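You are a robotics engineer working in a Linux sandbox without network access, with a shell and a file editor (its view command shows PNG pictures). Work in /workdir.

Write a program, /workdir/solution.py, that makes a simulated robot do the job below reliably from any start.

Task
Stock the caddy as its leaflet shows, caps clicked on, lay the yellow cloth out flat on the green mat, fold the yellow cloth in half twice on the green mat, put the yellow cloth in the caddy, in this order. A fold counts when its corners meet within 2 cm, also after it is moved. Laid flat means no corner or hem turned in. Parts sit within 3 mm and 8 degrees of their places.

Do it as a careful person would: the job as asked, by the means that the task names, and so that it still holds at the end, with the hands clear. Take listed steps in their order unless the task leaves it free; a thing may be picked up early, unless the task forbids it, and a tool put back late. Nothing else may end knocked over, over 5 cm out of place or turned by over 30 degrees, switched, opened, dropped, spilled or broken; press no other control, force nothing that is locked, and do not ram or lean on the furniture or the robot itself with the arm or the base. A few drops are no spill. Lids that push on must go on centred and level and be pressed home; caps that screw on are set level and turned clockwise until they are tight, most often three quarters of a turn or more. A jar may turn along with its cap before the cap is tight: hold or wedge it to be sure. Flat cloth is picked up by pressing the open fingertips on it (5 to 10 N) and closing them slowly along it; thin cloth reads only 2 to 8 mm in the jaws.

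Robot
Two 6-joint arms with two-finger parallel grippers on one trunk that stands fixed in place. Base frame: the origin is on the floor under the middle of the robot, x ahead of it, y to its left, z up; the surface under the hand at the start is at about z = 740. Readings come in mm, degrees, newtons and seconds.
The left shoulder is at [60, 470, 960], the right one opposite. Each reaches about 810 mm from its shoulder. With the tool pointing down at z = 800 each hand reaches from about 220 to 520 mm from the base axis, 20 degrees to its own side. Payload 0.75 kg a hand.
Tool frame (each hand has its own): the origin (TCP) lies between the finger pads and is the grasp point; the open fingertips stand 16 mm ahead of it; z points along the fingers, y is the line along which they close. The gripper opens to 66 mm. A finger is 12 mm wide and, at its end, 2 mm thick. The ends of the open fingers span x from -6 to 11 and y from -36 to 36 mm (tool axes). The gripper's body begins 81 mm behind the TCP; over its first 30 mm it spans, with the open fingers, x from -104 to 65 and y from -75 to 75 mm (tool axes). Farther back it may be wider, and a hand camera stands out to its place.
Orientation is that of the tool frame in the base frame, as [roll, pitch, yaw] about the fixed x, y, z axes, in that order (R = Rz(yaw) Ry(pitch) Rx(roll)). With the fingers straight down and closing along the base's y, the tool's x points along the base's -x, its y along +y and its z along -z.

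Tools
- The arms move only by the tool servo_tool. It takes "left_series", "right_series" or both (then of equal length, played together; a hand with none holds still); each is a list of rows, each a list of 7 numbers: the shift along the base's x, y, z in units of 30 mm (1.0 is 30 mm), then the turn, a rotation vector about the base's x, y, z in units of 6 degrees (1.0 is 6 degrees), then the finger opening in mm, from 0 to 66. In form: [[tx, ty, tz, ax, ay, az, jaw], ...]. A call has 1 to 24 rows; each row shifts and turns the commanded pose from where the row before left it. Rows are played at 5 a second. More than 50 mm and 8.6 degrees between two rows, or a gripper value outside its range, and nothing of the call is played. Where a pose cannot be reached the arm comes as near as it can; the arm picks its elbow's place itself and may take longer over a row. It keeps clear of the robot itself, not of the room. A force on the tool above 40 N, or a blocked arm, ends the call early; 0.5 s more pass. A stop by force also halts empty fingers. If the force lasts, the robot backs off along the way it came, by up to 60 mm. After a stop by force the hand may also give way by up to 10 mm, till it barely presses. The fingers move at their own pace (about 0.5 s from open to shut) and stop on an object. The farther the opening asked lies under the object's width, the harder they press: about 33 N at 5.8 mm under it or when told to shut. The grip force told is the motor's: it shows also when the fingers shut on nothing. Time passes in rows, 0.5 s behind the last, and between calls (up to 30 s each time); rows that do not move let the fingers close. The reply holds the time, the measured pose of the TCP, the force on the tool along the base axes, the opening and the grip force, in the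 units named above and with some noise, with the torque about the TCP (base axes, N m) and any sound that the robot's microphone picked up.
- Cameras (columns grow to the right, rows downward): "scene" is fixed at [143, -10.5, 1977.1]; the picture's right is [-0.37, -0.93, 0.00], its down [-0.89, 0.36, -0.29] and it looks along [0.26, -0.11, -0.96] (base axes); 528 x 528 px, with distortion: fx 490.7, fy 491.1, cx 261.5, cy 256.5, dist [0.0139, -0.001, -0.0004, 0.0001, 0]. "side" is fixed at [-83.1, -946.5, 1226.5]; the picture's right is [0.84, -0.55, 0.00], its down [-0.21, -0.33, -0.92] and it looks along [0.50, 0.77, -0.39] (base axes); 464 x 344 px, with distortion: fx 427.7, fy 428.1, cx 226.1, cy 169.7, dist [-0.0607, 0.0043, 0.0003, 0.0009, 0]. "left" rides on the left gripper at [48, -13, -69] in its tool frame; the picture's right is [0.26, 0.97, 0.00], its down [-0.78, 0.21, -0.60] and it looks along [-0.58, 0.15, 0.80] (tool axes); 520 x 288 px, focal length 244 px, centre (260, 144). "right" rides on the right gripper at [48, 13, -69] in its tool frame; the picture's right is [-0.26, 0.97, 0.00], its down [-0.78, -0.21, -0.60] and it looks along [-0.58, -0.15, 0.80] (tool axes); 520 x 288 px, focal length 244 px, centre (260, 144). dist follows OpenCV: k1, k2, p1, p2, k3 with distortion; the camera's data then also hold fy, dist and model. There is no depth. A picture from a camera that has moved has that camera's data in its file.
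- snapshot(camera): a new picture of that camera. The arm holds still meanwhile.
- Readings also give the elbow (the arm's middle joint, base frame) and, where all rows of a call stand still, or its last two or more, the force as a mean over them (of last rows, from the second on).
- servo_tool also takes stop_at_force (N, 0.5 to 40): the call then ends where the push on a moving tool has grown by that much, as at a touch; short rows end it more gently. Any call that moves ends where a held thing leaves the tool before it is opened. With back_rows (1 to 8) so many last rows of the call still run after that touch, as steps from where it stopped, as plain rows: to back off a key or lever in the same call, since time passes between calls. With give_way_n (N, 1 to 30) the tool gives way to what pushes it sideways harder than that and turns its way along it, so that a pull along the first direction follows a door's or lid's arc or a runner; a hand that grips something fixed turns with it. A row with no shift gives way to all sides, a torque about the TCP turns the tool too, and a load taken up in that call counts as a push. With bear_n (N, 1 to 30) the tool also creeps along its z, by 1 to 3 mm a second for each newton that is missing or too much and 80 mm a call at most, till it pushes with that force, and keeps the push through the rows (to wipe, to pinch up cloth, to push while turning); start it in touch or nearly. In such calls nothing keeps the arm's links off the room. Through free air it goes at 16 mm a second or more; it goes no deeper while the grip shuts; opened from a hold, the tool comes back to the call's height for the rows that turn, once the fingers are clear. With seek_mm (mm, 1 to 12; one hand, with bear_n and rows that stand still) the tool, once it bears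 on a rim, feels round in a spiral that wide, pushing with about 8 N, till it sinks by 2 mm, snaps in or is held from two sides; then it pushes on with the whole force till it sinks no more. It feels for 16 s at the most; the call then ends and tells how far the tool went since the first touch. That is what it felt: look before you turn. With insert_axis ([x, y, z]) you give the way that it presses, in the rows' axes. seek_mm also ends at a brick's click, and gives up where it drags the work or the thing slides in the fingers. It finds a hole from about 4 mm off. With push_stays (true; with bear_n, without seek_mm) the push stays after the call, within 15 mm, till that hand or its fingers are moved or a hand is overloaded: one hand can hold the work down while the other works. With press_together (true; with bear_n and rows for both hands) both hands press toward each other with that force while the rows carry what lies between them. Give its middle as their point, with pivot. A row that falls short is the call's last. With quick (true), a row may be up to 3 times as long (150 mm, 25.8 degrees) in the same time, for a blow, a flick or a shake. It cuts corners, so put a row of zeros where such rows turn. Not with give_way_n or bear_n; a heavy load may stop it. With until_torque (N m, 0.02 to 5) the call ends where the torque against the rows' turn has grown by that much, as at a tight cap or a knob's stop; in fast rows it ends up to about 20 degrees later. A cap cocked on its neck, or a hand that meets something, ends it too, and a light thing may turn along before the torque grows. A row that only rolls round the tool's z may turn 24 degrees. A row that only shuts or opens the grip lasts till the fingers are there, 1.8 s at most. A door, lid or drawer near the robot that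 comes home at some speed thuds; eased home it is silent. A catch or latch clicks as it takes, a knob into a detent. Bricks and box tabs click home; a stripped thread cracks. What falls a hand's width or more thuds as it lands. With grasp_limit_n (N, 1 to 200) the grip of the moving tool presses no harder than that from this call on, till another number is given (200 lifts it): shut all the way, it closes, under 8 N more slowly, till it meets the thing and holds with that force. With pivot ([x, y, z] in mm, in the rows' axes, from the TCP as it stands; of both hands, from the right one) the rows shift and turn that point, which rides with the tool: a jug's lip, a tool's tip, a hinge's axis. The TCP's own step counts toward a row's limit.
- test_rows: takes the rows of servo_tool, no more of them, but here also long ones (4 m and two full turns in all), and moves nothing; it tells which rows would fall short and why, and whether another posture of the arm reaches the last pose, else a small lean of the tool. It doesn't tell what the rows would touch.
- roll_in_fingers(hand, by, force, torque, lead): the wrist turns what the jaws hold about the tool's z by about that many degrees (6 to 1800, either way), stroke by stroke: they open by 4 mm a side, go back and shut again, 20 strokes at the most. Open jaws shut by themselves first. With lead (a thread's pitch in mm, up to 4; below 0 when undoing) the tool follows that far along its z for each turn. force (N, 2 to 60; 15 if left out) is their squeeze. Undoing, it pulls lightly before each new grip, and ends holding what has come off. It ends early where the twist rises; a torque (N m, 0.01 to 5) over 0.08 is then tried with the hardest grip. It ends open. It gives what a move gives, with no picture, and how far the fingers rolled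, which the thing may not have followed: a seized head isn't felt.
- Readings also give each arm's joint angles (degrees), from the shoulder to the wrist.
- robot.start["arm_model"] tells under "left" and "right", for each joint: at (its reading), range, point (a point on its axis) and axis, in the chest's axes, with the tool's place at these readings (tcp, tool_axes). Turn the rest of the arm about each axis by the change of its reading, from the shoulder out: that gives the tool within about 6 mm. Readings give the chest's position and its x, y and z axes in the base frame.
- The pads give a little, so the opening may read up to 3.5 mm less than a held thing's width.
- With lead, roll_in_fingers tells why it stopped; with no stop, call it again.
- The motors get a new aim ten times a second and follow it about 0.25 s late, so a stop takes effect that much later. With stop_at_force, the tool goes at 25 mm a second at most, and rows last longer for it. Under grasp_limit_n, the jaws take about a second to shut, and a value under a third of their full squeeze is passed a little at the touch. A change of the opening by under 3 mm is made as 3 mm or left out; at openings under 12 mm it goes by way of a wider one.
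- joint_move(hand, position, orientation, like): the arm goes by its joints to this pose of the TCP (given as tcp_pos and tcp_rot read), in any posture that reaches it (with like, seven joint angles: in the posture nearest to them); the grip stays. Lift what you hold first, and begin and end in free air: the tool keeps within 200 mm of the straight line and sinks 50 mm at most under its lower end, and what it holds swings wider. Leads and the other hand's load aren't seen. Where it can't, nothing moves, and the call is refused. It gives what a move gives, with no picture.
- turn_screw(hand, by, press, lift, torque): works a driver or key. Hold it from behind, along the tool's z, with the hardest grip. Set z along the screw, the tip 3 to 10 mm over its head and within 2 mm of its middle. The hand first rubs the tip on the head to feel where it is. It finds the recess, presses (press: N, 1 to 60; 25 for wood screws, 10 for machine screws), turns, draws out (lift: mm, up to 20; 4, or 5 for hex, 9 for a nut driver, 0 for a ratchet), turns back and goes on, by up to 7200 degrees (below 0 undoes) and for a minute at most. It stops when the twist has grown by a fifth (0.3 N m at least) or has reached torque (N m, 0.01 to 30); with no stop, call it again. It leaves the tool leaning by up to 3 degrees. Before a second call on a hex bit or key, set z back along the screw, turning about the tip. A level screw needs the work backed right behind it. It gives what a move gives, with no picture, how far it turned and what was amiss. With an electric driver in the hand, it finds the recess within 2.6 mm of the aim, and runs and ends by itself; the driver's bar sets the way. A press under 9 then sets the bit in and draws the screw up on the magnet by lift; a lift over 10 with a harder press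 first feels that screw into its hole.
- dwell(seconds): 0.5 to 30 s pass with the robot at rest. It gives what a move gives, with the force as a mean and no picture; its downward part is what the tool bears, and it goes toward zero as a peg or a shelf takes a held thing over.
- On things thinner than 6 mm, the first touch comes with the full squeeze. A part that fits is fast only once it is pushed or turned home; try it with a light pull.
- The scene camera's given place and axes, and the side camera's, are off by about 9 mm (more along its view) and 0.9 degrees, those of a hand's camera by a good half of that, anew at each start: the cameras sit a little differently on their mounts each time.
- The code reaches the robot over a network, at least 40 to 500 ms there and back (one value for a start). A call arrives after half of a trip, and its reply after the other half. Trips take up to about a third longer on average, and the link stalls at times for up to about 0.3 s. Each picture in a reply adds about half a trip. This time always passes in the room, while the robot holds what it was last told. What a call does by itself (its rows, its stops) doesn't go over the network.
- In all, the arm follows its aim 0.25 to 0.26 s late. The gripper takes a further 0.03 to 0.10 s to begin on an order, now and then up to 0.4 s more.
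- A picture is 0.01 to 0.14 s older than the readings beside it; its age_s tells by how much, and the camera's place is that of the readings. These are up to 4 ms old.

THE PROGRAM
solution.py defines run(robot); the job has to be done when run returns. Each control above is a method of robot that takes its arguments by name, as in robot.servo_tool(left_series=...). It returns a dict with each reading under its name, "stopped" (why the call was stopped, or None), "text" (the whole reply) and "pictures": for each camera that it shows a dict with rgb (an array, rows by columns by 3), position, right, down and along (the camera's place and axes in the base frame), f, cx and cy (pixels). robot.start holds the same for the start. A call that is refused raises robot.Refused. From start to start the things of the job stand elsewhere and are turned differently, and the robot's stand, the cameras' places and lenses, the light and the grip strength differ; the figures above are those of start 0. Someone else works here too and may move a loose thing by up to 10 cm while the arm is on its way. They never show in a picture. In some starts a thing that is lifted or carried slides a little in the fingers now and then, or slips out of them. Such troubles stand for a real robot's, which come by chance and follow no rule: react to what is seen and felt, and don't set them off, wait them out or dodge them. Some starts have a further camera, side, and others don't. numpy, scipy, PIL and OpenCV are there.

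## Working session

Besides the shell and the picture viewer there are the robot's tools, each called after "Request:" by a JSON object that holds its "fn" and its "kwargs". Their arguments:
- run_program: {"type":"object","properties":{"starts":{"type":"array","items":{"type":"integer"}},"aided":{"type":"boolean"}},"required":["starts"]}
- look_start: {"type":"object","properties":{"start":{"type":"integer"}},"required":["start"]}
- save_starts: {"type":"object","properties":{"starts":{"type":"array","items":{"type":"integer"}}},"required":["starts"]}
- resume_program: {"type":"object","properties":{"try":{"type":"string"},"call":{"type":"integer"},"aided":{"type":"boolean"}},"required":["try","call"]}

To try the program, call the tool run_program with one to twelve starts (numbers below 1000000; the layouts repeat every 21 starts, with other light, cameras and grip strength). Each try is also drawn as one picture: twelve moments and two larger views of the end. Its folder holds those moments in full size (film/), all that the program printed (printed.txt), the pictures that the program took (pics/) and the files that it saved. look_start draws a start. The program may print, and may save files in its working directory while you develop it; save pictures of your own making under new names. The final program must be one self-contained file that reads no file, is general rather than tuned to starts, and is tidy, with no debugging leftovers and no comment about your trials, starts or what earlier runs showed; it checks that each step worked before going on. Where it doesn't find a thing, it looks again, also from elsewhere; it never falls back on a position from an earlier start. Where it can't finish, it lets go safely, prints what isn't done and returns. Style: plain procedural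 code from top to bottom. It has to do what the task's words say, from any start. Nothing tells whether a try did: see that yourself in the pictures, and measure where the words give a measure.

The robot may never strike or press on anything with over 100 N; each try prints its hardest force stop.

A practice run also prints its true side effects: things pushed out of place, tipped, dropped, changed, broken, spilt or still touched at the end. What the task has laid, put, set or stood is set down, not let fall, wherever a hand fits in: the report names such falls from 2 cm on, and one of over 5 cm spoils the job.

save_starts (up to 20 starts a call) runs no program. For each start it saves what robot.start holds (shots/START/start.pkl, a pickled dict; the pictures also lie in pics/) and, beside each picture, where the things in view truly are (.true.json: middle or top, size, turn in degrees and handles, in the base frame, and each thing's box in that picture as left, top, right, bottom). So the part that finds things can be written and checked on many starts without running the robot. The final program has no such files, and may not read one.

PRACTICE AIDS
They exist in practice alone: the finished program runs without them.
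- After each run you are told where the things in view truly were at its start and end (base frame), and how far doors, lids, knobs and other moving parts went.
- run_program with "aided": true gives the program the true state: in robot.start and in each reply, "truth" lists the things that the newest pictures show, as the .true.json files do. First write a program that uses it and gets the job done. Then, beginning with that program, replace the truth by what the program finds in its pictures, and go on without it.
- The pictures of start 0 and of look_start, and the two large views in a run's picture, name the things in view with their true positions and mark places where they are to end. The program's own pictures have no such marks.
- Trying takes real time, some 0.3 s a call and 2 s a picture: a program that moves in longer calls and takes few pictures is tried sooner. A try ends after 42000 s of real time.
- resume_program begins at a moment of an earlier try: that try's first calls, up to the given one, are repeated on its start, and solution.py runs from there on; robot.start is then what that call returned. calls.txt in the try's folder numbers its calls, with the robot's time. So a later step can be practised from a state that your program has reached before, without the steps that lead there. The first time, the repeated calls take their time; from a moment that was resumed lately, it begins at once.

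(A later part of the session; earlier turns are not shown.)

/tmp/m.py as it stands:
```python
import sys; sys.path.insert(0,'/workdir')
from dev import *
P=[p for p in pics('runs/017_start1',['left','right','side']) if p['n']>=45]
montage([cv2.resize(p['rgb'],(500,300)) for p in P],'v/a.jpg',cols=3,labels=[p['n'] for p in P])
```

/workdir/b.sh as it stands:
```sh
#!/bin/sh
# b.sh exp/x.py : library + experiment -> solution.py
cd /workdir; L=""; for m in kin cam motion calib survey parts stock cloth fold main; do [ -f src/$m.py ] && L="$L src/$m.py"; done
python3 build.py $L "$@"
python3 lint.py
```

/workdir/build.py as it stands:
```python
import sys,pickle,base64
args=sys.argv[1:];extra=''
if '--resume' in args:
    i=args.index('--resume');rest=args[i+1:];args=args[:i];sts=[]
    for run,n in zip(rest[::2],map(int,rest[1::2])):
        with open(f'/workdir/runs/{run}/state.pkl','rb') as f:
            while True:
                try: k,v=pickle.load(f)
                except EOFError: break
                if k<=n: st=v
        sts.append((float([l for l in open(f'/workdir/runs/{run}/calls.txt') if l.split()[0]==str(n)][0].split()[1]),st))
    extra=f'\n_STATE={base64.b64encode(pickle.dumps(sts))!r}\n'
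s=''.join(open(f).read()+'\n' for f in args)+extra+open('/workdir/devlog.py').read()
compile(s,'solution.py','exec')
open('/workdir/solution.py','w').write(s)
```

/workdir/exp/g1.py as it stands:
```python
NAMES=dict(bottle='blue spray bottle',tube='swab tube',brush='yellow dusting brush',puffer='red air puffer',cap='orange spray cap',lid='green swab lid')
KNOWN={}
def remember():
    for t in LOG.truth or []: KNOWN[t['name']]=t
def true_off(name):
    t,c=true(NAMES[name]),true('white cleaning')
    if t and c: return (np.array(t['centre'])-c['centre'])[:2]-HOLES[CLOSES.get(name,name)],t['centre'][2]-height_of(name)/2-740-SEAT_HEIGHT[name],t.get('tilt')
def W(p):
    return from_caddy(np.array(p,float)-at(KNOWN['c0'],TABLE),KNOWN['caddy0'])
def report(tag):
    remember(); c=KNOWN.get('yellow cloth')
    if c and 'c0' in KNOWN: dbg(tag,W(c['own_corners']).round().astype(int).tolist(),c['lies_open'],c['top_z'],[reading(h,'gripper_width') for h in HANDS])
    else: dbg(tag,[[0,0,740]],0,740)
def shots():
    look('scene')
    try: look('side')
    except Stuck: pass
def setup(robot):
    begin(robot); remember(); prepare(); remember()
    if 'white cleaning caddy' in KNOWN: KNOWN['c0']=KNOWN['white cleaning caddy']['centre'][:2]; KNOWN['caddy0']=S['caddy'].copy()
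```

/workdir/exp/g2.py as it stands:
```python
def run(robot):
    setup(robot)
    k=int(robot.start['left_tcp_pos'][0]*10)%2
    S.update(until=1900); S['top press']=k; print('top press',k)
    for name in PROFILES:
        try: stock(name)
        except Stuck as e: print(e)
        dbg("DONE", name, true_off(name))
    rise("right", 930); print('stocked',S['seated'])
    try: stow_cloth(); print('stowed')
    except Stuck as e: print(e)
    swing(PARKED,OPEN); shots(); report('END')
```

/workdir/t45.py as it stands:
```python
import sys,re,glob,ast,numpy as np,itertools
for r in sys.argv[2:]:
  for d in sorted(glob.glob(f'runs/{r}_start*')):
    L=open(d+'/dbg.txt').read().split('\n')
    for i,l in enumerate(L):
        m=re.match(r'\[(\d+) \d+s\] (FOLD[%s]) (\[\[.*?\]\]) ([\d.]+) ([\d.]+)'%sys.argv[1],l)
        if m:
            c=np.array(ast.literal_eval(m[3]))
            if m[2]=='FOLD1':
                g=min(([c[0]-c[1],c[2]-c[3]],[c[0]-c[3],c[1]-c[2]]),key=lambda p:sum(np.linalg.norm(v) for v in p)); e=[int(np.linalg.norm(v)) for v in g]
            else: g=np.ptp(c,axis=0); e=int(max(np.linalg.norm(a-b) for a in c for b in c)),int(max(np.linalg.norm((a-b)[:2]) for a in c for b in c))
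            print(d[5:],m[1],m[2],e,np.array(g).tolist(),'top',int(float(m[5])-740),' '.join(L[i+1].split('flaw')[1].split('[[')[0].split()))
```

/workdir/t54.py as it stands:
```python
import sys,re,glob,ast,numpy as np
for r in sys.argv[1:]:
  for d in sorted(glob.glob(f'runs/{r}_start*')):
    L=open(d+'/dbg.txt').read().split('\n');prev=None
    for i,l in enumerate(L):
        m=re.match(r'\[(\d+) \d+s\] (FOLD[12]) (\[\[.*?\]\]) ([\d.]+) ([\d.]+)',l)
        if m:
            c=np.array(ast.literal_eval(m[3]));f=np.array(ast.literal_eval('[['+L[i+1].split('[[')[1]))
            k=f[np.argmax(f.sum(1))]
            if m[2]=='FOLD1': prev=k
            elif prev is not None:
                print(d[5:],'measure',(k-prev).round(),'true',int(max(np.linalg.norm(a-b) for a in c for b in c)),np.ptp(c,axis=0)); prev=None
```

Request:
{"fn": "resume_program", "kwargs": {"try": "032_start32", "call": 209, "aided": true}}

```text
start 32: the program ran to its end; ended at 381 s after 52 calls; force stops 0; side effects: none; picture: runs/052_start32/film.png
truly, at the start (base frame, mm): blue spray bottle middle [450.0, 74.0, 793.0], turned 150.0 degrees; swab tube middle [314.0, -292.0, 781.0], turned -127.0 degrees; yellow dusting brush middle [338.0, -154.0, 785.0], turned -86.0 degrees; red air puffer middle [304.0, -84.0, 796.0], turned 10.0 degrees; orange spray cap middle [395.0, -321.0, 752.0], turned 42.0 degrees; green swab lid middle [393.0, -373.0, 748.0], turned -87.0 degrees; yellow cloth middle [474.0, 16.0, 760.0], its own corners [[421.0, 87.0, 741.0], [416.0, -20.0, 741.0], [573.0, -9.0, 741.0], [467.0, 85.0, 751.0]], 26% lying open; green mat top [574.0, 115.0, 740.0], turned -90.0 degrees; caddy top [471.0, -160.0, 744.0], turned -90.0 degrees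; white cleaning caddy middle [500.0, -160.0, 754.0], turned -90.0 degrees; brass thumb nut middle [357.0, -470.0, 750.0], turned -90.0 degrees; caddy leaflet middle [775.0, -113.0, 873.0], turned -90.0 degrees; finned aluminium block middle [447.0, -498.0, 757.0], turned -86.0 degrees; burnt processor middle [262.0, -483.0, 755.0], turned -90.0 degrees; pink chip rest middle [262.0, -483.0, 746.0], turned -90.0 degrees; brass thumb nut middle [357.0, -526.0, 750.0], turned -90.0 degrees
truly, at the end (base frame, mm): blue spray bottle middle [602.0, -90.0, 797.0], turned 124.0 degrees; swab tube middle [602.0, -138.0, 785.0], turned -57.0 degrees; yellow dusting brush middle [602.0, -180.0, 789.0], turned -88.0 degrees; red air puffer middle [602.0, -227.0, 800.0], turned -3.0 degrees; orange spray cap middle [602.0, -90.0, 842.0], turned 144.0 degrees; green swab lid middle [602.0, -138.0, 824.0], turned -103.0 degrees; yellow cloth middle [475.0, 18.0, 760.0], its own corners [[420.0, 88.0, 741.0], [415.0, -20.0, 741.0], [573.0, -9.0, 741.0], [463.0, 81.0, 750.0]], 27% lying open; green mat top [574.0, 115.0, 740.0], turned -90.0 degrees; caddy top [471.0, -160.0, 744.0], turned -90.0 degrees; white cleaning caddy middle [500.0, -160.0, 754.0], turned -90.0 degrees; caddy leaflet middle [775.0, -113.0, 873.0], turned -90.0 degrees
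[0 0s] (array([-0.5,  0.3]), 2.0, 1) [ 0.4 -2.3  0.4]
[11 319s] True
[13 319s] (array([0.5, 0.3]), 0.0, 0)
[52 380s] (array([0.5, 0.5]), 0.0, 0)
```

```bash
cd /workdir && grep "press" runs/052_start32/dbg.txt | cut -c1-220
```

```text
[8 315s]    press 12 [-4.7 -0.1  2.6] [-11.2, -4.4, 6.5]  (array([-2.5,  0.3]), 1.0, 3)
[9 317s]    press 19 [-5.5 -0.8  1.2] [13.0, 5.4, 16.4]  (array([-3.5, -0.7]), 1.0, 7)
[10 318s]    press 26 [-6.2 -1.3  0.4] [15.1, 7.0, 23.5] snap (array([-3.5, -0.7]), 0.0, 6)
[47 373s]    press 12 [-1.9 -3.1  4. ] [10.3, 7.6, 14.4] snap (array([-0.5,  0.5]), 0.0, 1)
```

```bash
cd /workdir && ./b.sh exp/g1.py exp/g2.py
```

```text
undefined _STATE in restore
duplicates []
```

Request:
{"fn": "run_program", "kwargs": {"starts": [42,43,46,47,48,49,50,54,56,57,58,61], "aided": true}}

```text
start 42: the program crashed; ended at 53 s after 38 calls; force stops 0; side effects: none; picture: runs/053_start42/film.png
truly, at the start (base frame, mm): blue spray bottle middle [393.0, -454.0, 793.0], turned -93.0 degrees; swab tube middle [340.0, -459.0, 781.0], turned 42.0 degrees; yellow dusting brush middle [289.0, -250.0, 785.0], turned -97.0 degrees; red air puffer middle [359.0, -151.0, 796.0], turned -36.0 degrees; orange spray cap middle [302.0, -512.0, 752.0], turned -149.0 degrees; green swab lid middle [290.0, -336.0, 748.0], turned -67.0 degrees; yellow cloth middle [494.0, -137.0, 763.0], its own corners [[464.0, -95.0, 741.0], [408.0, -142.0, 764.0], [572.0, -219.0, 768.0], [532.0, -92.0, 741.0]], 22% lying open; green mat top [575.0, -34.0, 740.0], turned -90.0 degrees; caddy top [471.0, -310.0, 744.0], turned -90.0 degrees; white cleaning caddy middle [500.0, -310.0, 754.0], turned -90.0 degrees
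truly, at the end (base frame, mm): blue spray bottle middle [393.0, -454.0, 793.0], turned -93.0 degrees; swab tube middle [340.0, -459.0, 781.0], turned 42.0 degrees; yellow dusting brush middle [289.0, -250.0, 785.0], turned -97.0 degrees; red air puffer middle [359.0, -151.0, 796.0], turned -36.0 degrees; orange spray cap middle [302.0, -512.0, 752.0], turned -149.0 degrees; green swab lid middle [290.0, -336.0, 748.0], turned -67.0 degrees; yellow cloth middle [494.0, -137.0, 763.0], its own corners [[464.0, -95.0, 741.0], [408.0, -142.0, 764.0], [572.0, -219.0, 768.0], [532.0, -92.0, 741.0]], 22% lying open; green mat top [575.0, -34.0, 740.0], turned -90.0 degrees; caddy top [471.0, -310.0, 744.0], turned -90.0 degrees; white cleaning caddy middle [500.0, -310.0, 754.0], turned -90.0 degrees; caddy leaflet middle [763.0, -215.0, 873.0], turned -88.0 degrees; white data lead middle [392.0, 672.0, 743.0]; blue network lead middle [467.0, 673.0, 743.0]
Traceback (most recent call last):
  File "solution.py", line 2235, in run
    _run(lg)
    ~~~~^^^^
  File "solution.py", line 2197, in run
    setup(robot)
    ~~~~~^^^^^^^
  File "solution.py", line 2193, in setup
    begin(robot); remember(); prepare(); remember()
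                              ~~~~~~~^^
  File "solution.py", line 2148, in prepare
    raise Stuck("the caddy was not found")
<run_path>.Stuck: the caddy was not found

start 43: the program ran to its end; ended at 1342 s after 846 calls; force stops 1, the hardest at 40 N; side effects: none; picture: runs/053_start43/film.png
truly, at the start (base frame, mm): blue spray bottle middle [412.0, -445.0, 793.0], turned 9.0 degrees; swab tube middle [510.0, -413.0, 781.0], turned 136.0 degrees; yellow dusting brush middle [323.0, -206.0, 785.0], turned -73.0 degrees; red air puffer middle [404.0, 41.0, 796.0], turned -85.0 degrees; orange spray cap middle [329.0, -28.0, 752.0], turned -75.0 degrees; green swab lid middle [328.0, -149.0, 748.0], turned 165.0 degrees; yellow cloth middle [509.0, -32.0, 756.0], its own corners [[458.0, 3.0, 741.0], [438.0, -77.0, 749.0], [621.0, -75.0, 741.0], [522.0, 33.0, 741.0]], 27% lying open; green mat top [574.0, 15.0, 740.0], turned -90.0 degrees; caddy top [471.0, -260.0, 744.0], turned -90.0 degrees; white cleaning caddy middle [500.0, -260.0, 754.0], turned -90.0 degrees
truly, at the end (base frame, mm): blue spray bottle middle [599.0, -190.0, 797.0], turned 94.0 degrees; swab tube middle [600.0, -238.0, 785.0], turned 170.0 degrees; yellow dusting brush middle [599.0, -281.0, 789.0], turned -89.0 degrees; red air puffer middle [600.0, -329.0, 800.0], turned -99.0 degrees; orange spray cap middle [599.0, -190.0, 842.0], turned -76.0 degrees; green swab lid middle [600.0, -238.0, 824.0], turned -136.0 degrees; yellow cloth middle [476.0, -271.0, 749.0], its own corners [[538.0, -203.0, 753.0], [551.0, -210.0, 748.0], [552.0, -207.0, 751.0], [520.0, -211.0, 748.0]], 27% lying open; green mat top [574.0, 15.0, 740.0], turned -90.0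 degrees; caddy top [469.0, -261.0, 744.0], turned -90.0 degrees; brass thumb nut middle [357.0, -570.0, 750.0], turned -90.0 degrees; finned aluminium block middle [447.0, -598.0, 757.0], turned -86.0 degrees; brass thumb nut middle [357.0, -626.0, 750.0], turned -90.0 degrees; burnt processor middle [262.0, -583.0, 755.0], turned -90.0 degrees; pink chip rest middle [262.0, -583.0, 746.0], turned -90.0 degrees; white cleaning caddy middle [498.0, -261.0, 754.0], turned -90.0 degrees; white data lead middle [392.0, 722.0, 743.0]
[33 42s] top press 0
[235 312s] stocked ['bottle', 'tube', 'brush', 'puffer', 'lid', 'cap']
[843 1338s] stowed

start 46: the program ran to its end; ended at 854 s after 508 calls; force stops 0; side effects: none; picture: runs/053_start46/film.png
truly, at the start (base frame, mm): blue spray bottle middle [310.0, -376.0, 793.0], turned -63.0 degrees; swab tube middle [397.0, -416.0, 781.0], turned -2.0 degrees; yellow dusting brush middle [303.0, -288.0, 785.0], turned -66.0 degrees; red air puffer middle [411.0, -2.0, 796.0], turned -20.0 degrees; orange spray cap middle [307.0, -137.0, 752.0], turned -124.0 degrees; green swab lid middle [477.0, -122.0, 748.0], turned -169.0 degrees; yellow cloth middle [511.0, -10.0, 758.0], its own corners [[455.0, 13.0, 743.0], [451.0, -64.0, 746.0], [619.0, -69.0, 741.0], [525.0, 52.0, 741.0]], 24% lying open; green mat top [574.0, 15.0, 740.0], turned -90.0 degrees; caddy top [471.0, -260.0, 744.0], turned -90.0 degrees; white cleaning caddy middle [500.0, -260.0, 754.0], turned -90.0 degrees; caddy leaflet middle [774.0, -210.0, 873.0], turned -90.0 degrees; brass thumb nut middle [357.0, -570.0, 750.0], turned -90.0 degrees; finned aluminium block middle [447.0, -598.0, 757.0], turned -86.0 degrees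; pink chip rest middle [262.0, -583.0, 746.0], turned -90.0 degrees; brass thumb nut middle [357.0, -626.0, 750.0], turned -90.0 degrees
truly, at the end (base frame, mm): blue spray bottle middle [601.0, -190.0, 797.0], turned 3.0 degrees; swab tube middle [601.0, -237.0, 785.0], turned 76.0 degrees; yellow dusting brush middle [601.0, -280.0, 789.0], turned -89.0 degrees; red air puffer middle [601.0, -328.0, 800.0], turned -32.0 degrees; orange spray cap middle [601.0, -190.0, 842.0], turned -119.0 degrees; green swab lid middle [601.0, -237.0, 824.0], turned 179.0 degrees; yellow cloth middle [483.0, -275.0, 749.0], its own corners [[562.0, -213.0, 747.0], [563.0, -212.0, 748.0], [560.0, -220.0, 758.0], [560.0, -217.0, 745.0]], 26% lying open; green mat top [574.0, 15.0, 740.0], turned -90.0 degrees; caddy top [470.0, -260.0, 744.0], turned -90.0 degrees; brass thumb nut middle [357.0, -570.0, 750.0], turned -90.0 degrees; finned aluminium block middle [447.0, -598.0, 757.0], turned -86.0 degrees; brass thumb nut middle [357.0, -626.0, 750.0], turned -90.0 degrees; burnt processor middle [262.0, -583.0, 755.0], turned -90.0 degrees; pink chip rest middle [262.0, -583.0, 746.0], turned -90.0 degrees; white cleaning caddy middle [499.0, -260.0, 754.0], turned -90.0 degrees; black clamp bar middle [257.0, -768.0, 744.0], turned -88.0 degrees
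[33 49s] top press 1
[268 406s] stocked ['bottle', 'tube', 'brush', 'puffer', 'lid', 'cap']
[505 848s] stowed

start 47: the program ran to its end; ended at 818 s after 527 calls; force stops 0; side effects: none; picture: runs/053_start47/film.png
truly, at the start (base frame, mm): blue spray bottle middle [294.0, 38.0, 793.0], turned -24.0 degrees; swab tube middle [456.0, -413.0, 781.0], turned 94.0 degrees; yellow dusting brush middle [314.0, -206.0, 785.0], turned -88.0 degrees; red air puffer middle [491.0, -78.0, 796.0], turned 46.0 degrees; orange spray cap middle [314.0, -79.0, 752.0], turned -86.0 degrees; green swab lid middle [362.0, -398.0, 748.0], turned -97.0 degrees; yellow cloth middle [481.0, 24.0, 758.0], its own corners [[432.0, 59.0, 741.0], [399.0, -10.0, 747.0], [594.0, -38.0, 741.0], [481.0, 83.0, 748.0]], 28% lying open; green mat top [574.0, 16.0, 740.0], turned -90.0 degrees; caddy top [471.0, -260.0, 744.0], turned -90.0 degrees; white cleaning caddy middle [500.0, -260.0, 754.0], turned -90.0 degrees
truly, at the end (base frame, mm): blue spray bottle middle [602.0, -190.0, 797.0], turned -57.0 degrees; swab tube middle [602.0, -237.0, 785.0], turned 164.0 degrees; yellow dusting brush middle [602.0, -279.0, 789.0], turned -93.0 degrees; red air puffer middle [603.0, -328.0, 800.0], turned 52.0 degrees; orange spray cap middle [602.0, -190.0, 842.0], turned -68.0 degrees; green swab lid middle [602.0, -237.0, 824.0], turned -123.0 degrees; yellow cloth middle [473.0, -263.0, 749.0], its own corners [[543.0, -193.0, 746.0], [548.0, -209.0, 748.0], [545.0, -192.0, 751.0], [543.0, -191.0, 749.0]], 27% lying open; green mat top [574.0, 16.0, 740.0], turned -90.0 degrees; caddy top [471.0, -260.0, 744.0], turned -90.0 degrees; brass thumb nut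 middle [357.0, -570.0, 750.0], turned -90.0 degrees; finned aluminium block middle [447.0, -598.0, 757.0], turned -86.0 degrees; burnt processor middle [262.0, -583.0, 755.0], turned -90.0 degrees; brass thumb nut middle [357.0, -626.0, 750.0], turned -90.0 degrees; pink chip rest middle [262.0, -583.0, 746.0], turned -90.0 degrees; white cleaning caddy middle [500.0, -260.0, 754.0], turned -90.0 degrees; white data lead middle [392.0, 722.0, 743.0]
[33 43s] top press 0
[227 304s] stocked ['bottle', 'tube', 'brush', 'puffer', 'lid', 'cap']
[524 814s] stowed

start 48: the program ran to its end; ended at 811 s after 478 calls; force stops 0; side effects: none; picture: runs/053_start48/film.png
truly, at the start (base frame, mm): blue spray bottle middle [288.0, -202.0, 793.0], turned -95.0 degrees; swab tube middle [374.0, -412.0, 781.0], turned -82.0 degrees; yellow dusting brush middle [292.0, -328.0, 785.0], turned -67.0 degrees; red air puffer middle [394.0, -41.0, 796.0], turned -152.0 degrees; orange spray cap middle [329.0, -424.0, 752.0], turned -143.0 degrees; green swab lid middle [361.0, -104.0, 748.0], turned 57.0 degrees; yellow cloth middle [506.0, 65.0, 756.0], its own corners [[463.0, 108.0, 741.0], [424.0, 38.0, 754.0], [586.0, -8.0, 741.0], [534.0, 128.0, 742.0]], 29% lying open; green mat top [574.0, 15.0, 740.0], turned -90.0 degrees; caddy top [471.0, -260.0, 744.0], turned -90.0 degrees; white cleaning caddy middle [500.0, -260.0, 754.0], turned -90.0 degrees
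truly, at the end (base frame, mm): blue spray bottle middle [600.0, -191.0, 797.0], turned -55.0 degrees; swab tube middle [601.0, -239.0, 785.0], turned 10.0 degrees; yellow dusting brush middle [600.0, -281.0, 789.0], turned -93.0 degrees; red air puffer middle [600.0, -328.0, 800.0], turned -159.0 degrees; orange spray cap middle [600.0, -191.0, 842.0], turned 163.0 degrees; green swab lid middle [601.0, -239.0, 824.0], turned 125.0 degrees; yellow cloth middle [473.0, -270.0, 748.0], its own corners [[545.0, -205.0, 748.0], [550.0, -205.0, 748.0], [551.0, -209.0, 751.0], [546.0, -207.0, 746.0]], 27% lying open; green mat top [574.0, 15.0, 740.0], turned -90.0 degrees; caddy top [469.0, -261.0, 744.0], turned -90.0 degrees; brass thumb nut middle [357.0, -570.0, 750.0], turned -90.0 degrees; finned aluminium block middle [447.0, -598.0, 757.0], turned -86.0 degrees; brass thumb nut middle [357.0, -626.0, 750.0], turned -90.0 degrees; burnt processor middle [262.0, -583.0, 755.0], turned -90.0 degrees; pink chip rest middle [262.0, -583.0, 746.0], turned -90.0 degrees; white cleaning caddy middle [498.0, -261.0, 754.0], turned -90.0 degrees; black clamp bar middle [257.0, -768.0, 744.0], turned -88.0 degrees
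[33 48s] top press 0
[228 349s] stocked ['bottle', 'tube', 'brush', 'puffer', 'lid', 'cap']
[475 806s] stowed

start 49: the program ran to its end; ended at 751 s after 521 calls; force stops 0; side effects: none; picture: runs/053_start49/film.png
truly, at the start (base frame, mm): blue spray bottle middle [301.0, -373.0, 793.0], turned -42.0 degrees; swab tube middle [459.0, -466.0, 781.0], turned 52.0 degrees; yellow dusting brush middle [287.0, -252.0, 785.0], turned -84.0 degrees; red air puffer middle [358.0, 7.0, 796.0], turned 175.0 degrees; orange spray cap middle [387.0, -417.0, 752.0], turned 33.0 degrees; green swab lid middle [330.0, -227.0, 748.0], turned -19.0 degrees; yellow cloth middle [488.0, 7.0, 757.0], its own corners [[452.0, 72.0, 741.0], [431.0, -51.0, 750.0], [536.0, -78.0, 741.0], [547.0, 57.0, 741.0]], 30% lying open; green mat top [574.0, 16.0, 740.0], turned -90.0 degrees; caddy top [471.0, -260.0, 744.0], turned -90.0 degrees; white cleaning caddy middle [500.0, -260.0, 754.0], turned -90.0 degrees
truly, at the end (base frame, mm): blue spray bottle middle [600.0, -190.0, 797.0], turned 26.0 degrees; swab tube middle [600.0, -237.0, 785.0], turned 126.0 degrees; yellow dusting brush middle [600.0, -280.0, 789.0], turned -93.0 degrees; red air puffer middle [599.0, -328.0, 800.0], turned 168.0 degrees; orange spray cap middle [600.0, -190.0, 842.0], turned -11.0 degrees; green swab lid middle [600.0, -237.0, 824.0], turned 59.0 degrees; yellow cloth middle [468.0, -261.0, 749.0], its own corners [[538.0, -187.0, 755.0], [532.0, -206.0, 758.0], [539.0, -194.0, 745.0], [541.0, -193.0, 746.0]], 27% lying open; green mat top [574.0, 16.0, 740.0], turned -90.0 degrees; caddy top [469.0, -259.0, 744.0], turned -91.0 degrees; brass thumb nut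 middle [357.0, -570.0, 750.0], turned -90.0 degrees; finned aluminium block middle [447.0, -598.0, 757.0], turned -86.0 degrees; burnt processor middle [262.0, -583.0, 755.0], turned -90.0 degrees; brass thumb nut middle [357.0, -626.0, 750.0], turned -90.0 degrees; pink chip rest middle [262.0, -583.0, 746.0], turned -90.0 degrees; white cleaning caddy middle [498.0, -259.0, 754.0], turned -91.0 degrees; white data lead middle [392.0, 722.0, 743.0]
[33 40s] top press 1
[290 367s] stocked ['bottle', 'tube', 'brush', 'puffer', 'lid', 'cap']
[518 747s] stowed

start 50: the program ran to its end; ended at 808 s after 638 calls; force stops 4, the hardest at 43 N; side effects: none; picture: runs/053_start50/film.png
truly, at the start (base frame, mm): blue spray bottle middle [303.0, -392.0, 793.0], turned -68.0 degrees; swab tube middle [377.0, -478.0, 781.0], turned 148.0 degrees; yellow dusting brush middle [289.0, -313.0, 785.0], turned -108.0 degrees; red air puffer middle [421.0, -72.0, 796.0], turned 39.0 degrees; orange spray cap middle [476.0, -424.0, 752.0], turned -19.0 degrees; green swab lid middle [325.0, -156.0, 748.0], turned -5.0 degrees; yellow cloth middle [438.0, 36.0, 756.0], its own corners [[408.0, 75.0, 741.0], [354.0, 34.0, 748.0], [512.0, -74.0, 741.0], [478.0, 84.0, 746.0]], 26% lying open; green mat top [574.0, 15.0, 740.0], turned -90.0 degrees; caddy top [471.0, -260.0, 744.0], turned -90.0 degrees; white cleaning caddy middle [500.0, -260.0, 754.0], turned -90.0 degrees; caddy leaflet middle [773.0, -244.0, 873.0], turned -91.0 degrees; brass thumb nut middle [357.0, -570.0, 750.0], turned -90.0 degrees; finned aluminium block middle [447.0, -598.0, 757.0], turned -86.0 degrees; brass thumb nut middle [357.0, -626.0, 750.0], turned -90.0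 degrees; burnt processor middle [262.0, -583.0, 755.0], turned -90.0 degrees; pink chip rest middle [262.0, -583.0, 746.0], turned -90.0 degrees
truly, at the end (base frame, mm): blue spray bottle middle [303.0, -392.0, 793.0], turned -68.0 degrees; swab tube middle [377.0, -477.0, 781.0], turned 143.0 degrees; yellow dusting brush middle [597.0, -281.0, 789.0], turned -90.0 degrees; red air puffer middle [596.0, -328.0, 800.0], turned 32.0 degrees; orange spray cap middle [593.0, -185.0, 756.0], turned -63.0 degrees; green swab lid middle [598.0, -238.0, 772.0], turned 85.0 degrees; yellow cloth middle [479.0, -271.0, 748.0], its own corners [[554.0, -216.0, 753.0], [555.0, -211.0, 745.0], [556.0, -209.0, 746.0], [556.0, -211.0, 756.0]], 26% lying open; green mat top [574.0, 15.0, 740.0], turned -90.0 degrees; caddy top [466.0, -260.0, 744.0], turned -90.0 degrees; brass thumb nut middle [357.0, -570.0, 750.0], turned -90.0 degrees; finned aluminium block middle [447.0, -598.0, 757.0], turned -86.0 degrees; brass thumb nut middle [357.0, -626.0, 750.0], turned -90.0 degrees; burnt processor middle [262.0, -583.0, 755.0], turned -90.0 degrees; pink chip rest middle [262.0, -583.0, 746.0], turned -90.0 degrees; white cleaning caddy middle [495.0, -260.0, 754.0], turned -90.0 degrees; black clamp bar middle [257.0, -768.0, 744.0], turned -88.0 degrees
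[34 42s] top press 1
[97 120s] the bottle could not be put in its place
[163 194s] the tube could not be put in its place
[362 432s] the lid could not be put in its place
[473 570s] the cap could not be put in its place
[473 570s] stocked ['brush', 'puffer']
[635 804s] stowed

start 54: the program ran to its end; ended at 580 s after 419 calls; force stops 0; side effects: none; picture: runs/053_start54/film.png
truly, at the start (base frame, mm): blue spray bottle middle [410.0, -89.0, 793.0], turned 69.0 degrees; swab tube middle [346.0, -409.0, 781.0], turned -90.0 degrees; yellow dusting brush middle [307.0, -273.0, 785.0], turned -76.0 degrees; red air puffer middle [365.0, -24.0, 796.0], turned -150.0 degrees; orange spray cap middle [503.0, -436.0, 752.0], turned 130.0 degrees; green swab lid middle [315.0, -329.0, 748.0], turned 45.0 degrees; yellow cloth middle [445.0, 12.0, 755.0], its own corners [[409.0, 76.0, 741.0], [324.0, 26.0, 748.0], [550.0, -55.0, 741.0], [471.0, 79.0, 741.0]], 32% lying open; green mat top [574.0, 16.0, 740.0], turned -90.0 degrees; caddy top [471.0, -260.0, 744.0], turned -90.0 degrees; white cleaning caddy middle [500.0, -260.0, 754.0], turned -90.0 degrees
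truly, at the end (base frame, mm): blue spray bottle middle [601.0, -189.0, 797.0], turned 51.0 degrees; swab tube middle [602.0, -237.0, 785.0], turned 3.0 degrees; yellow dusting brush middle [601.0, -279.0, 789.0], turned -89.0 degrees; red air puffer middle [601.0, -327.0, 800.0], turned -161.0 degrees; orange spray cap middle [601.0, -189.0, 842.0], turned -163.0 degrees; green swab lid middle [602.0, -237.0, 824.0], turned 150.0 degrees; yellow cloth middle [479.0, -272.0, 748.0], its own corners [[554.0, -206.0, 746.0], [553.0, -211.0, 745.0], [556.0, -214.0, 750.0], [554.0, -204.0, 747.0]], 27% lying open; green mat top [574.0, 16.0, 740.0], turned -90.0 degrees; caddy top [471.0, -260.0, 744.0], turned -90.0 degrees; brass thumb nut middle [357.0, -570.0, 750.0], turned -90.0 degrees; finned aluminium block middle [447.0, -598.0, 757.0], turned -86.0 degrees; brass thumb nut middle [357.0, -626.0, 750.0], turned -90.0 degrees; burnt processor middle [262.0, -583.0, 755.0], turned -90.0 degrees; pink chip rest middle [262.0, -583.0, 746.0], turned -90.0 degrees; white cleaning caddy middle [500.0, -260.0, 754.0], turned -90.0 degrees; white data lead middle [392.0, 722.0, 743.0]
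[33 39s] top press 0
[245 308s] stocked ['bottle', 'tube', 'brush', 'puffer', 'lid', 'cap']
[416 576s] stowed

start 56: the program ran to its end; ended at 695 s after 527 calls; force stops 0; side effects: none; picture: runs/053_start56/film.png
truly, at the start (base frame, mm): blue spray bottle middle [425.0, 45.0, 793.0], turned 40.0 degrees; swab tube middle [318.0, -75.0, 781.0], turned 54.0 degrees; yellow dusting brush middle [323.0, -283.0, 785.0], turned -76.0 degrees; red air puffer middle [293.0, 7.0, 796.0], turned -171.0 degrees; orange spray cap middle [468.0, -402.0, 752.0], turned -161.0 degrees; green swab lid middle [326.0, -382.0, 748.0], turned -177.0 degrees; yellow cloth middle [555.0, -43.0, 755.0], its own corners [[517.0, -2.0, 741.0], [476.0, -64.0, 754.0], [645.0, -127.0, 741.0], [594.0, 7.0, 743.0]], 26% lying open; green mat top [574.0, 15.0, 740.0], turned -90.0 degrees; caddy top [471.0, -260.0, 744.0], turned -90.0 degrees; white cleaning caddy middle [500.0, -260.0, 754.0], turned -90.0 degrees
truly, at the end (base frame, mm): blue spray bottle middle [583.0, -213.0, 797.0], turned 13.0 degrees; swab tube middle [580.0, -261.0, 785.0], turned 22.0 degrees; yellow dusting brush middle [577.0, -303.0, 789.0], turned -95.0 degrees; red air puffer middle [575.0, -350.0, 800.0], turned 169.0 degrees; orange spray cap middle [583.0, -213.0, 842.0], turned -150.0 degrees; green swab lid middle [580.0, -261.0, 824.0], turned -166.0 degrees; yellow cloth middle [454.0, -288.0, 748.0], its own corners [[532.0, -225.0, 746.0], [524.0, -227.0, 745.0], [540.0, -238.0, 748.0], [540.0, -230.0, 745.0]], 27% lying open; green mat top [574.0, 15.0, 740.0], turned -90.0 degrees; caddy top [448.0, -276.0, 744.0], turned -93.0 degrees; brass thumb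 nut middle [357.0, -570.0, 750.0], turned -90.0 degrees; finned aluminium block middle [447.0, -598.0, 757.0], turned -86.0 degrees; brass thumb nut middle [357.0, -626.0, 750.0], turned -90.0 degrees; burnt processor middle [262.0, -583.0, 755.0], turned -90.0 degrees; pink chip rest middle [262.0, -583.0, 746.0], turned -90.0 degrees; white cleaning caddy middle [477.0, -278.0, 754.0], turned -93.0 degrees; white data lead middle [392.0, 722.0, 743.0]
[33 41s] top press 1
[385 479s] stocked ['bottle', 'tube', 'brush', 'puffer', 'lid', 'cap']
[524 692s] stowed

start 57: the program ran to its end; ended at 1067 s after 644 calls; force stops 0; side effects: none; picture: runs/053_start57/film.png
truly, at the start (base frame, mm): blue spray bottle middle [283.0, -411.0, 793.0], turned 3.0 degrees; swab tube middle [311.0, -313.0, 781.0], turned 9.0 degrees; yellow dusting brush middle [306.0, -249.0, 785.0], turned -104.0 degrees; red air puffer middle [370.0, 14.0, 796.0], turned -150.0 degrees; orange spray cap middle [453.0, -416.0, 752.0], turned -160.0 degrees; green swab lid middle [318.0, -465.0, 748.0], turned 35.0 degrees; yellow cloth middle [495.0, -28.0, 756.0], its own corners [[451.0, 11.0, 741.0], [421.0, -64.0, 752.0], [611.0, -95.0, 741.0], [497.0, 40.0, 741.0]], 27% lying open; green mat top [574.0, 15.0, 740.0], turned -90.0 degrees; caddy top [471.0, -260.0, 744.0], turned -90.0 degrees; white cleaning caddy middle [500.0, -260.0, 754.0], turned -90.0 degrees; caddy leaflet middle [767.0, -177.0, 873.0], turned -90.0 degrees; brass thumb nut middle [357.0, -570.0, 750.0], turned -90.0 degrees
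truly, at the end (base frame, mm): blue spray bottle middle [601.0, -189.0, 797.0], turned -41.0 degrees; swab tube middle [601.0, -238.0, 785.0], turned -38.0 degrees; yellow dusting brush middle [600.0, -280.0, 789.0], turned -91.0 degrees; red air puffer middle [600.0, -328.0, 800.0], turned -169.0 degrees; orange spray cap middle [601.0, -189.0, 842.0], turned 163.0 degrees; green swab lid middle [601.0, -238.0, 824.0], turned -174.0 degrees; yellow cloth middle [481.0, -275.0, 749.0], its own corners [[559.0, -211.0, 746.0], [556.0, -212.0, 756.0], [555.0, -218.0, 756.0], [541.0, -227.0, 747.0]], 26% lying open; green mat top [574.0, 15.0, 740.0], turned -90.0 degrees; caddy top [470.0, -259.0, 744.0], turned -90.0 degrees; brass thumb nut middle [357.0, -570.0, 750.0], turned -90.0 degrees; finned aluminium block middle [447.0, -598.0, 757.0], turned -86.0 degrees; brass thumb nut middle [357.0, -626.0, 750.0], turned -90.0 degrees; burnt processor middle [262.0, -583.0, 755.0], turned -90.0 degrees; pink chip rest middle [262.0, -583.0, 746.0], turned -90.0 degrees; white cleaning caddy middle [499.0, -259.0, 754.0], turned -90.0 degrees; white data lead middle [392.0, 722.0, 743.0]
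[33 46s] top press 0
[268 394s] stocked ['bottle', 'tube', 'brush', 'puffer', 'lid', 'cap']
[641 1062s] stowed

start 58: the program ran to its end; ended at 728 s after 499 calls; force stops 0; side effects: none; picture: runs/053_start58/film.png
truly, at the start (base frame, mm): blue spray bottle middle [402.0, 65.0, 793.0], turned -27.0 degrees; swab tube middle [342.0, -444.0, 781.0], turned -171.0 degrees; yellow dusting brush middle [293.0, -222.0, 785.0], turned -125.0 degrees; red air puffer middle [281.0, -431.0, 796.0], turned -151.0 degrees; orange spray cap middle [311.0, -95.0, 752.0], turned -60.0 degrees; green swab lid middle [319.0, -294.0, 748.0], turned 33.0 degrees; yellow cloth middle [491.0, -20.0, 756.0], its own corners [[432.0, 7.0, 741.0], [425.0, -73.0, 742.0], [623.0, -31.0, 741.0], [476.0, 47.0, 742.0]], 28% lying open; green mat top [574.0, 15.0, 740.0], turned -90.0 degrees; caddy top [471.0, -260.0, 744.0], turned -90.0 degrees; white cleaning caddy middle [500.0, -260.0, 754.0], turned -90.0 degrees
truly, at the end (base frame, mm): blue spray bottle middle [601.0, -190.0, 797.0], turned -39.0 degrees; swab tube middle [602.0, -238.0, 785.0], turned 168.0 degrees; yellow dusting brush middle [601.0, -280.0, 789.0], turned -91.0 degrees; red air puffer middle [601.0, -328.0, 800.0], turned 170.0 degrees; orange spray cap middle [601.0, -190.0, 842.0], turned -44.0 degrees; green swab lid middle [602.0, -238.0, 824.0], turned 133.0 degrees; yellow cloth middle [484.0, -278.0, 749.0], its own corners [[555.0, -209.0, 757.0], [565.0, -218.0, 753.0], [564.0, -221.0, 745.0], [553.0, -224.0, 760.0]], 26% lying open; green mat top [574.0, 15.0, 740.0], turned -90.0 degrees; caddy top [470.0, -260.0, 744.0], turned -90.0 degrees; brass thumb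 nut middle [357.0, -570.0, 750.0], turned -90.0 degrees; finned aluminium block middle [447.0, -598.0, 757.0], turned -86.0 degrees; brass thumb nut middle [357.0, -626.0, 750.0], turned -90.0 degrees; burnt processor middle [262.0, -583.0, 755.0], turned -90.0 degrees; pink chip rest middle [262.0, -583.0, 746.0], turned -90.0 degrees; white cleaning caddy middle [499.0, -260.0, 754.0], turned -90.0 degrees; white data lead middle [392.0, 722.0, 743.0]
[33 41s] top press 1
[286 375s] stocked ['bottle', 'tube', 'brush', 'puffer', 'lid', 'cap']
[496 724s] stowed

start 61: the program ran to its end; ended at 1575 s after 959 calls; force stops 0; side effects: none; picture: runs/053_start61/film.png
truly, at the start (base frame, mm): blue spray bottle middle [319.0, -260.0, 793.0], turned -83.0 degrees; swab tube middle [308.0, -487.0, 781.0], turned 82.0 degrees; yellow dusting brush middle [403.0, -448.0, 785.0], turned -121.0 degrees; red air puffer middle [345.0, -132.0, 796.0], turned -47.0 degrees; orange spray cap middle [369.0, -31.0, 752.0], turned 73.0 degrees; green swab lid middle [285.0, -395.0, 748.0], turned 175.0 degrees; yellow cloth middle [522.0, -70.0, 758.0], its own corners [[470.0, -35.0, 741.0], [451.0, -103.0, 776.0], [628.0, -155.0, 741.0], [537.0, -12.0, 767.0]], 23% lying open; green mat top [574.0, -35.0, 740.0], turned -90.0 degrees; caddy top [471.0, -310.0, 744.0], turned -90.0 degrees; white cleaning caddy middle [500.0, -310.0, 754.0], turned -90.0 degrees; caddy leaflet middle [765.0, -303.0, 873.0], turned -89.0 degrees
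truly, at the end (base frame, mm): blue spray bottle middle [601.0, -240.0, 797.0], turned -47.0 degrees; swab tube middle [601.0, -288.0, 785.0], turned -169.0 degrees; yellow dusting brush middle [601.0, -330.0, 789.0], turned -89.0 degrees; red air puffer middle [601.0, -378.0, 800.0], turned -52.0 degrees; orange spray cap middle [601.0, -240.0, 842.0], turned 48.0 degrees; green swab lid middle [601.0, -288.0, 824.0], turned -50.0 degrees; yellow cloth middle [485.0, -329.0, 749.0], its own corners [[558.0, -267.0, 745.0], [559.0, -260.0, 755.0], [552.0, -265.0, 754.0], [544.0, -281.0, 747.0]], 26% lying open; green mat top [574.0, -35.0, 740.0], turned -90.0 degrees; caddy top [471.0, -310.0, 744.0], turned -90.0 degrees; brass thumb nut middle [357.0, -620.0, 750.0], turned -90.0 degrees; finned aluminium block middle [447.0, -648.0, 757.0], turned -86.0 degrees; burnt processor middle [262.0, -633.0, 755.0], turned -90.0 degrees; brass thumb nut middle [357.0, -676.0, 750.0], turned -90.0 degrees; pink chip rest middle [262.0, -633.0, 746.0], turned -90.0 degrees; white cleaning caddy middle [500.0, -310.0, 754.0], turned -90.0 degrees; white data lead middle [392.0, 672.0, 743.0]
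[33 43s] top press 1
[258 354s] stocked ['bottle', 'tube', 'brush', 'puffer', 'lid', 'cap']
[956 1571s] stowed
```

```bash
cd /workdir; python3 t45.py 12 053; python3 t54.py 053; cat runs/053_start42/dbg.txt | cut -c1-330
```

```text
053_start43 786 FOLD1 [17, 3] [[-1, -10, -14], [-3, -2, -1]] top 18 9.5 [151. 298. 147. 299.]
053_start43 818 FOLD2 (40, 40) [40, 12, 4] top 24 9.3 [151. 151. 146. 154.]
053_start43 843 FOLD2 (32, 32) [32, 8, 5] top 25 11.0 [146. 149. 149. 144.]
053_start46 448 FOLD1 [4, 7] [[3, 2, 2], [6, 3, 3]] top 13 5.7 [151. 300. 149. 299.]
053_start46 480 FOLD2 (13, 13) [4, 13, 10] top 21 9.2 [155. 154. 150. 155.]
053_start46 505 FOLD2 (13, 8) [3, 8, 13] top 26 7.1 [147. 136. 146. 152.]
053_start47 467 FOLD1 [12, 1] [[2, 5, -11], [-1, -1, -1]] top 16 5.5 [149. 296. 153. 299.]
053_start47 499 FOLD2 (9, 8) [7, 8, 4] top 18 13.4 [155. 151. 155. 151.]
053_start47 524 FOLD2 (18, 18) [5, 18, 5] top 24 5.7 [149. 152. 152. 146.]
053_start48 418 FOLD1 [2, 13] [[-1, 0, 2], [-3, 8, 10]] top 15 5.4 [148. 296. 148. 297.]
053_start48 450 FOLD2 (8, 7) [7, 6, 5] top 18 7.9 [153. 152. 153. 145.]
053_start48 475 FOLD2 (7, 7) [6, 4, 5] top 21 7.6 [149. 147. 153. 146.]
053_start49 461 FOLD1 [6, 9] [[1, -6, 1], [-8, 5, 0]] top 15 7.9 [149. 298. 144. 301.]
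053_start49 493 FOLD2 (17, 15) [14, 11, 11] top 22 7.1 [154. 152. 141. 153.]
053_start49 518 FOLD2 (20, 19) [9, 19, 13] top 28 7.1 [148. 157. 143. 147.]
053_start50 575 FOLD1 [1, 2] [[-1, -1, -1], [-2, 1, -1]] top 10 5.0 [149. 298. 149. 298.]
053_start50 607 FOLD2 (13, 9) [8, 6, 13] top 20 11.4 [156. 153. 148. 153.]
053_start50 635 FOLD2 (11, 7) [2, 7, 11] top 21 8.4 [150. 137. 147. 153.]
053_start54 359 FOLD1 [4, 11] [[3, 3, 1], [4, -5, -9]] top 14 4.5 [149. 299. 150. 302.]
053_start54 391 FOLD2 (14, 14) [2, 14, 4] top 21 7.8 [153. 151. 150. 155.]
053_start54 416 FOLD2 (10, 10) [3, 10, 5] top 20 5.1 [145. 141. 145. 153.]
053_start56 467 FOLD1 [10, 4] [[7, 8, 1], [-2, -3, -3]] top 15 4.9 [148. 294. 149. 302.]
053_start56 499 FOLD2 (17, 17) [16, 8, 3] top 17 10.7 [149. 151. 150. 154.]
053_start56 524 FOLD2 (19, 19) [16, 13, 3] top 22 8.3 [146. 141. 148. 155.]
053_start57 584 FOLD1 [23, 5] [[18, 14, -3], [3, 4, 1]] top 12 7.9 [147. 298. 151. 301.]
053_start57 616 FOLD2 (28, 27) [16, 25, 8] top 22 7.0 [156. 152. 148. 153.]
053_start57 641 FOLD2 (24, 24) [18, 16, 10] top 26 6.2 [150. 136. 149. 149.]
053_start58 439 FOLD1 [3, 11] [[-2, 1, 2], [2, 1, 11]] top 12 6.0 [148. 297. 151. 298.]
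053_start58 471 FOLD2 (21, 18) [15, 16, 17] top 21 7.1 [153. 156. 149. 150.]
053_start58 496 FOLD2 (19, 15) [12, 15, 15] top 29 8.2 [145. 140. 150. 150.]
053_start61 404 FOLD1 [26, 3] [[6, 12, -23], [0, 3, -2]] top 24 7.4 [152. 299. 150. 299.]
053_start61 436 FOLD2 (29, 29) [13, 27, 7] top 29 10.6 [156. 175. 148. 138.]
053_start61 899 FOLD1 [12, 4] [[8, 9, -3], [4, 1, 1]] top 15 8.2 [151. 295. 149. 300.]
053_start61 931 FOLD2 (28, 27) [15, 23, 11] top 24 8.4 [153. 153. 152. 150.]
053_start61 956 FOLD2 (27, 25) [15, 21, 10] top 26 5.4 [151. 138. 147. 147.]
[14 17s] calib right [-0.  -1.9  0.5  1.3  3.1  0.2  0.  -0.   2.2 -0.3 -0.3  0.5 -0.8  1.4 -4.6] [788.   15.2   2. ] [19  1  6  9 32 15] [19 10  6 13 39 22] [1.01, 0.85, 1.19]
[26 35s] calib right [-0.  -0.5  0.2 -1.1  5.8  5.7  0.  -0.   1.4 -0.2 -0.1  0.2 -1.5  1.2 -4. ] [ 825.1 -289.5  -47.3] [ 0 10  7  9  0  3] [ 0 12 11 16  2  5] [0.86, 1.01, 1.18]
[38 52s] calib right [-0.   2.6  1.6 -2.   2.9  6.3  0.  -0.  -2.   0.1 -0.3  0.3 -1.1  1.8 -4. ] [ 766.7 -170.4   -0.4] [ 1 25 38  4  6  8] [ 2 31 43  9  9 12] [0.87, 1.01, 1.17]Traceback (most recent call last):
  File "/workdir/t54.py", line 8, in <module>
    c=np.array(ast.literal_eval(m[3]));f=np.array(ast.literal_eval('[['+L[i+1].split('[[')[1]))
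                                                  ~~~~~~~~~~~~~~~~^^^^^^^^^^^^^^^^^^^^^^^^^^^^
    return _convert(node_or_string)
    return _convert_signed_num(node)
    return _convert_num(node)
    _raise_malformed_node(node)
    ~~~~~~~~~~~~~~~~~~~~~^^^^^^
    raise ValueError(msg + f': {node!r}')
ValueError: malformed node or string on line 1: <ast.Subscript object at 0x7f7af2434790>
```

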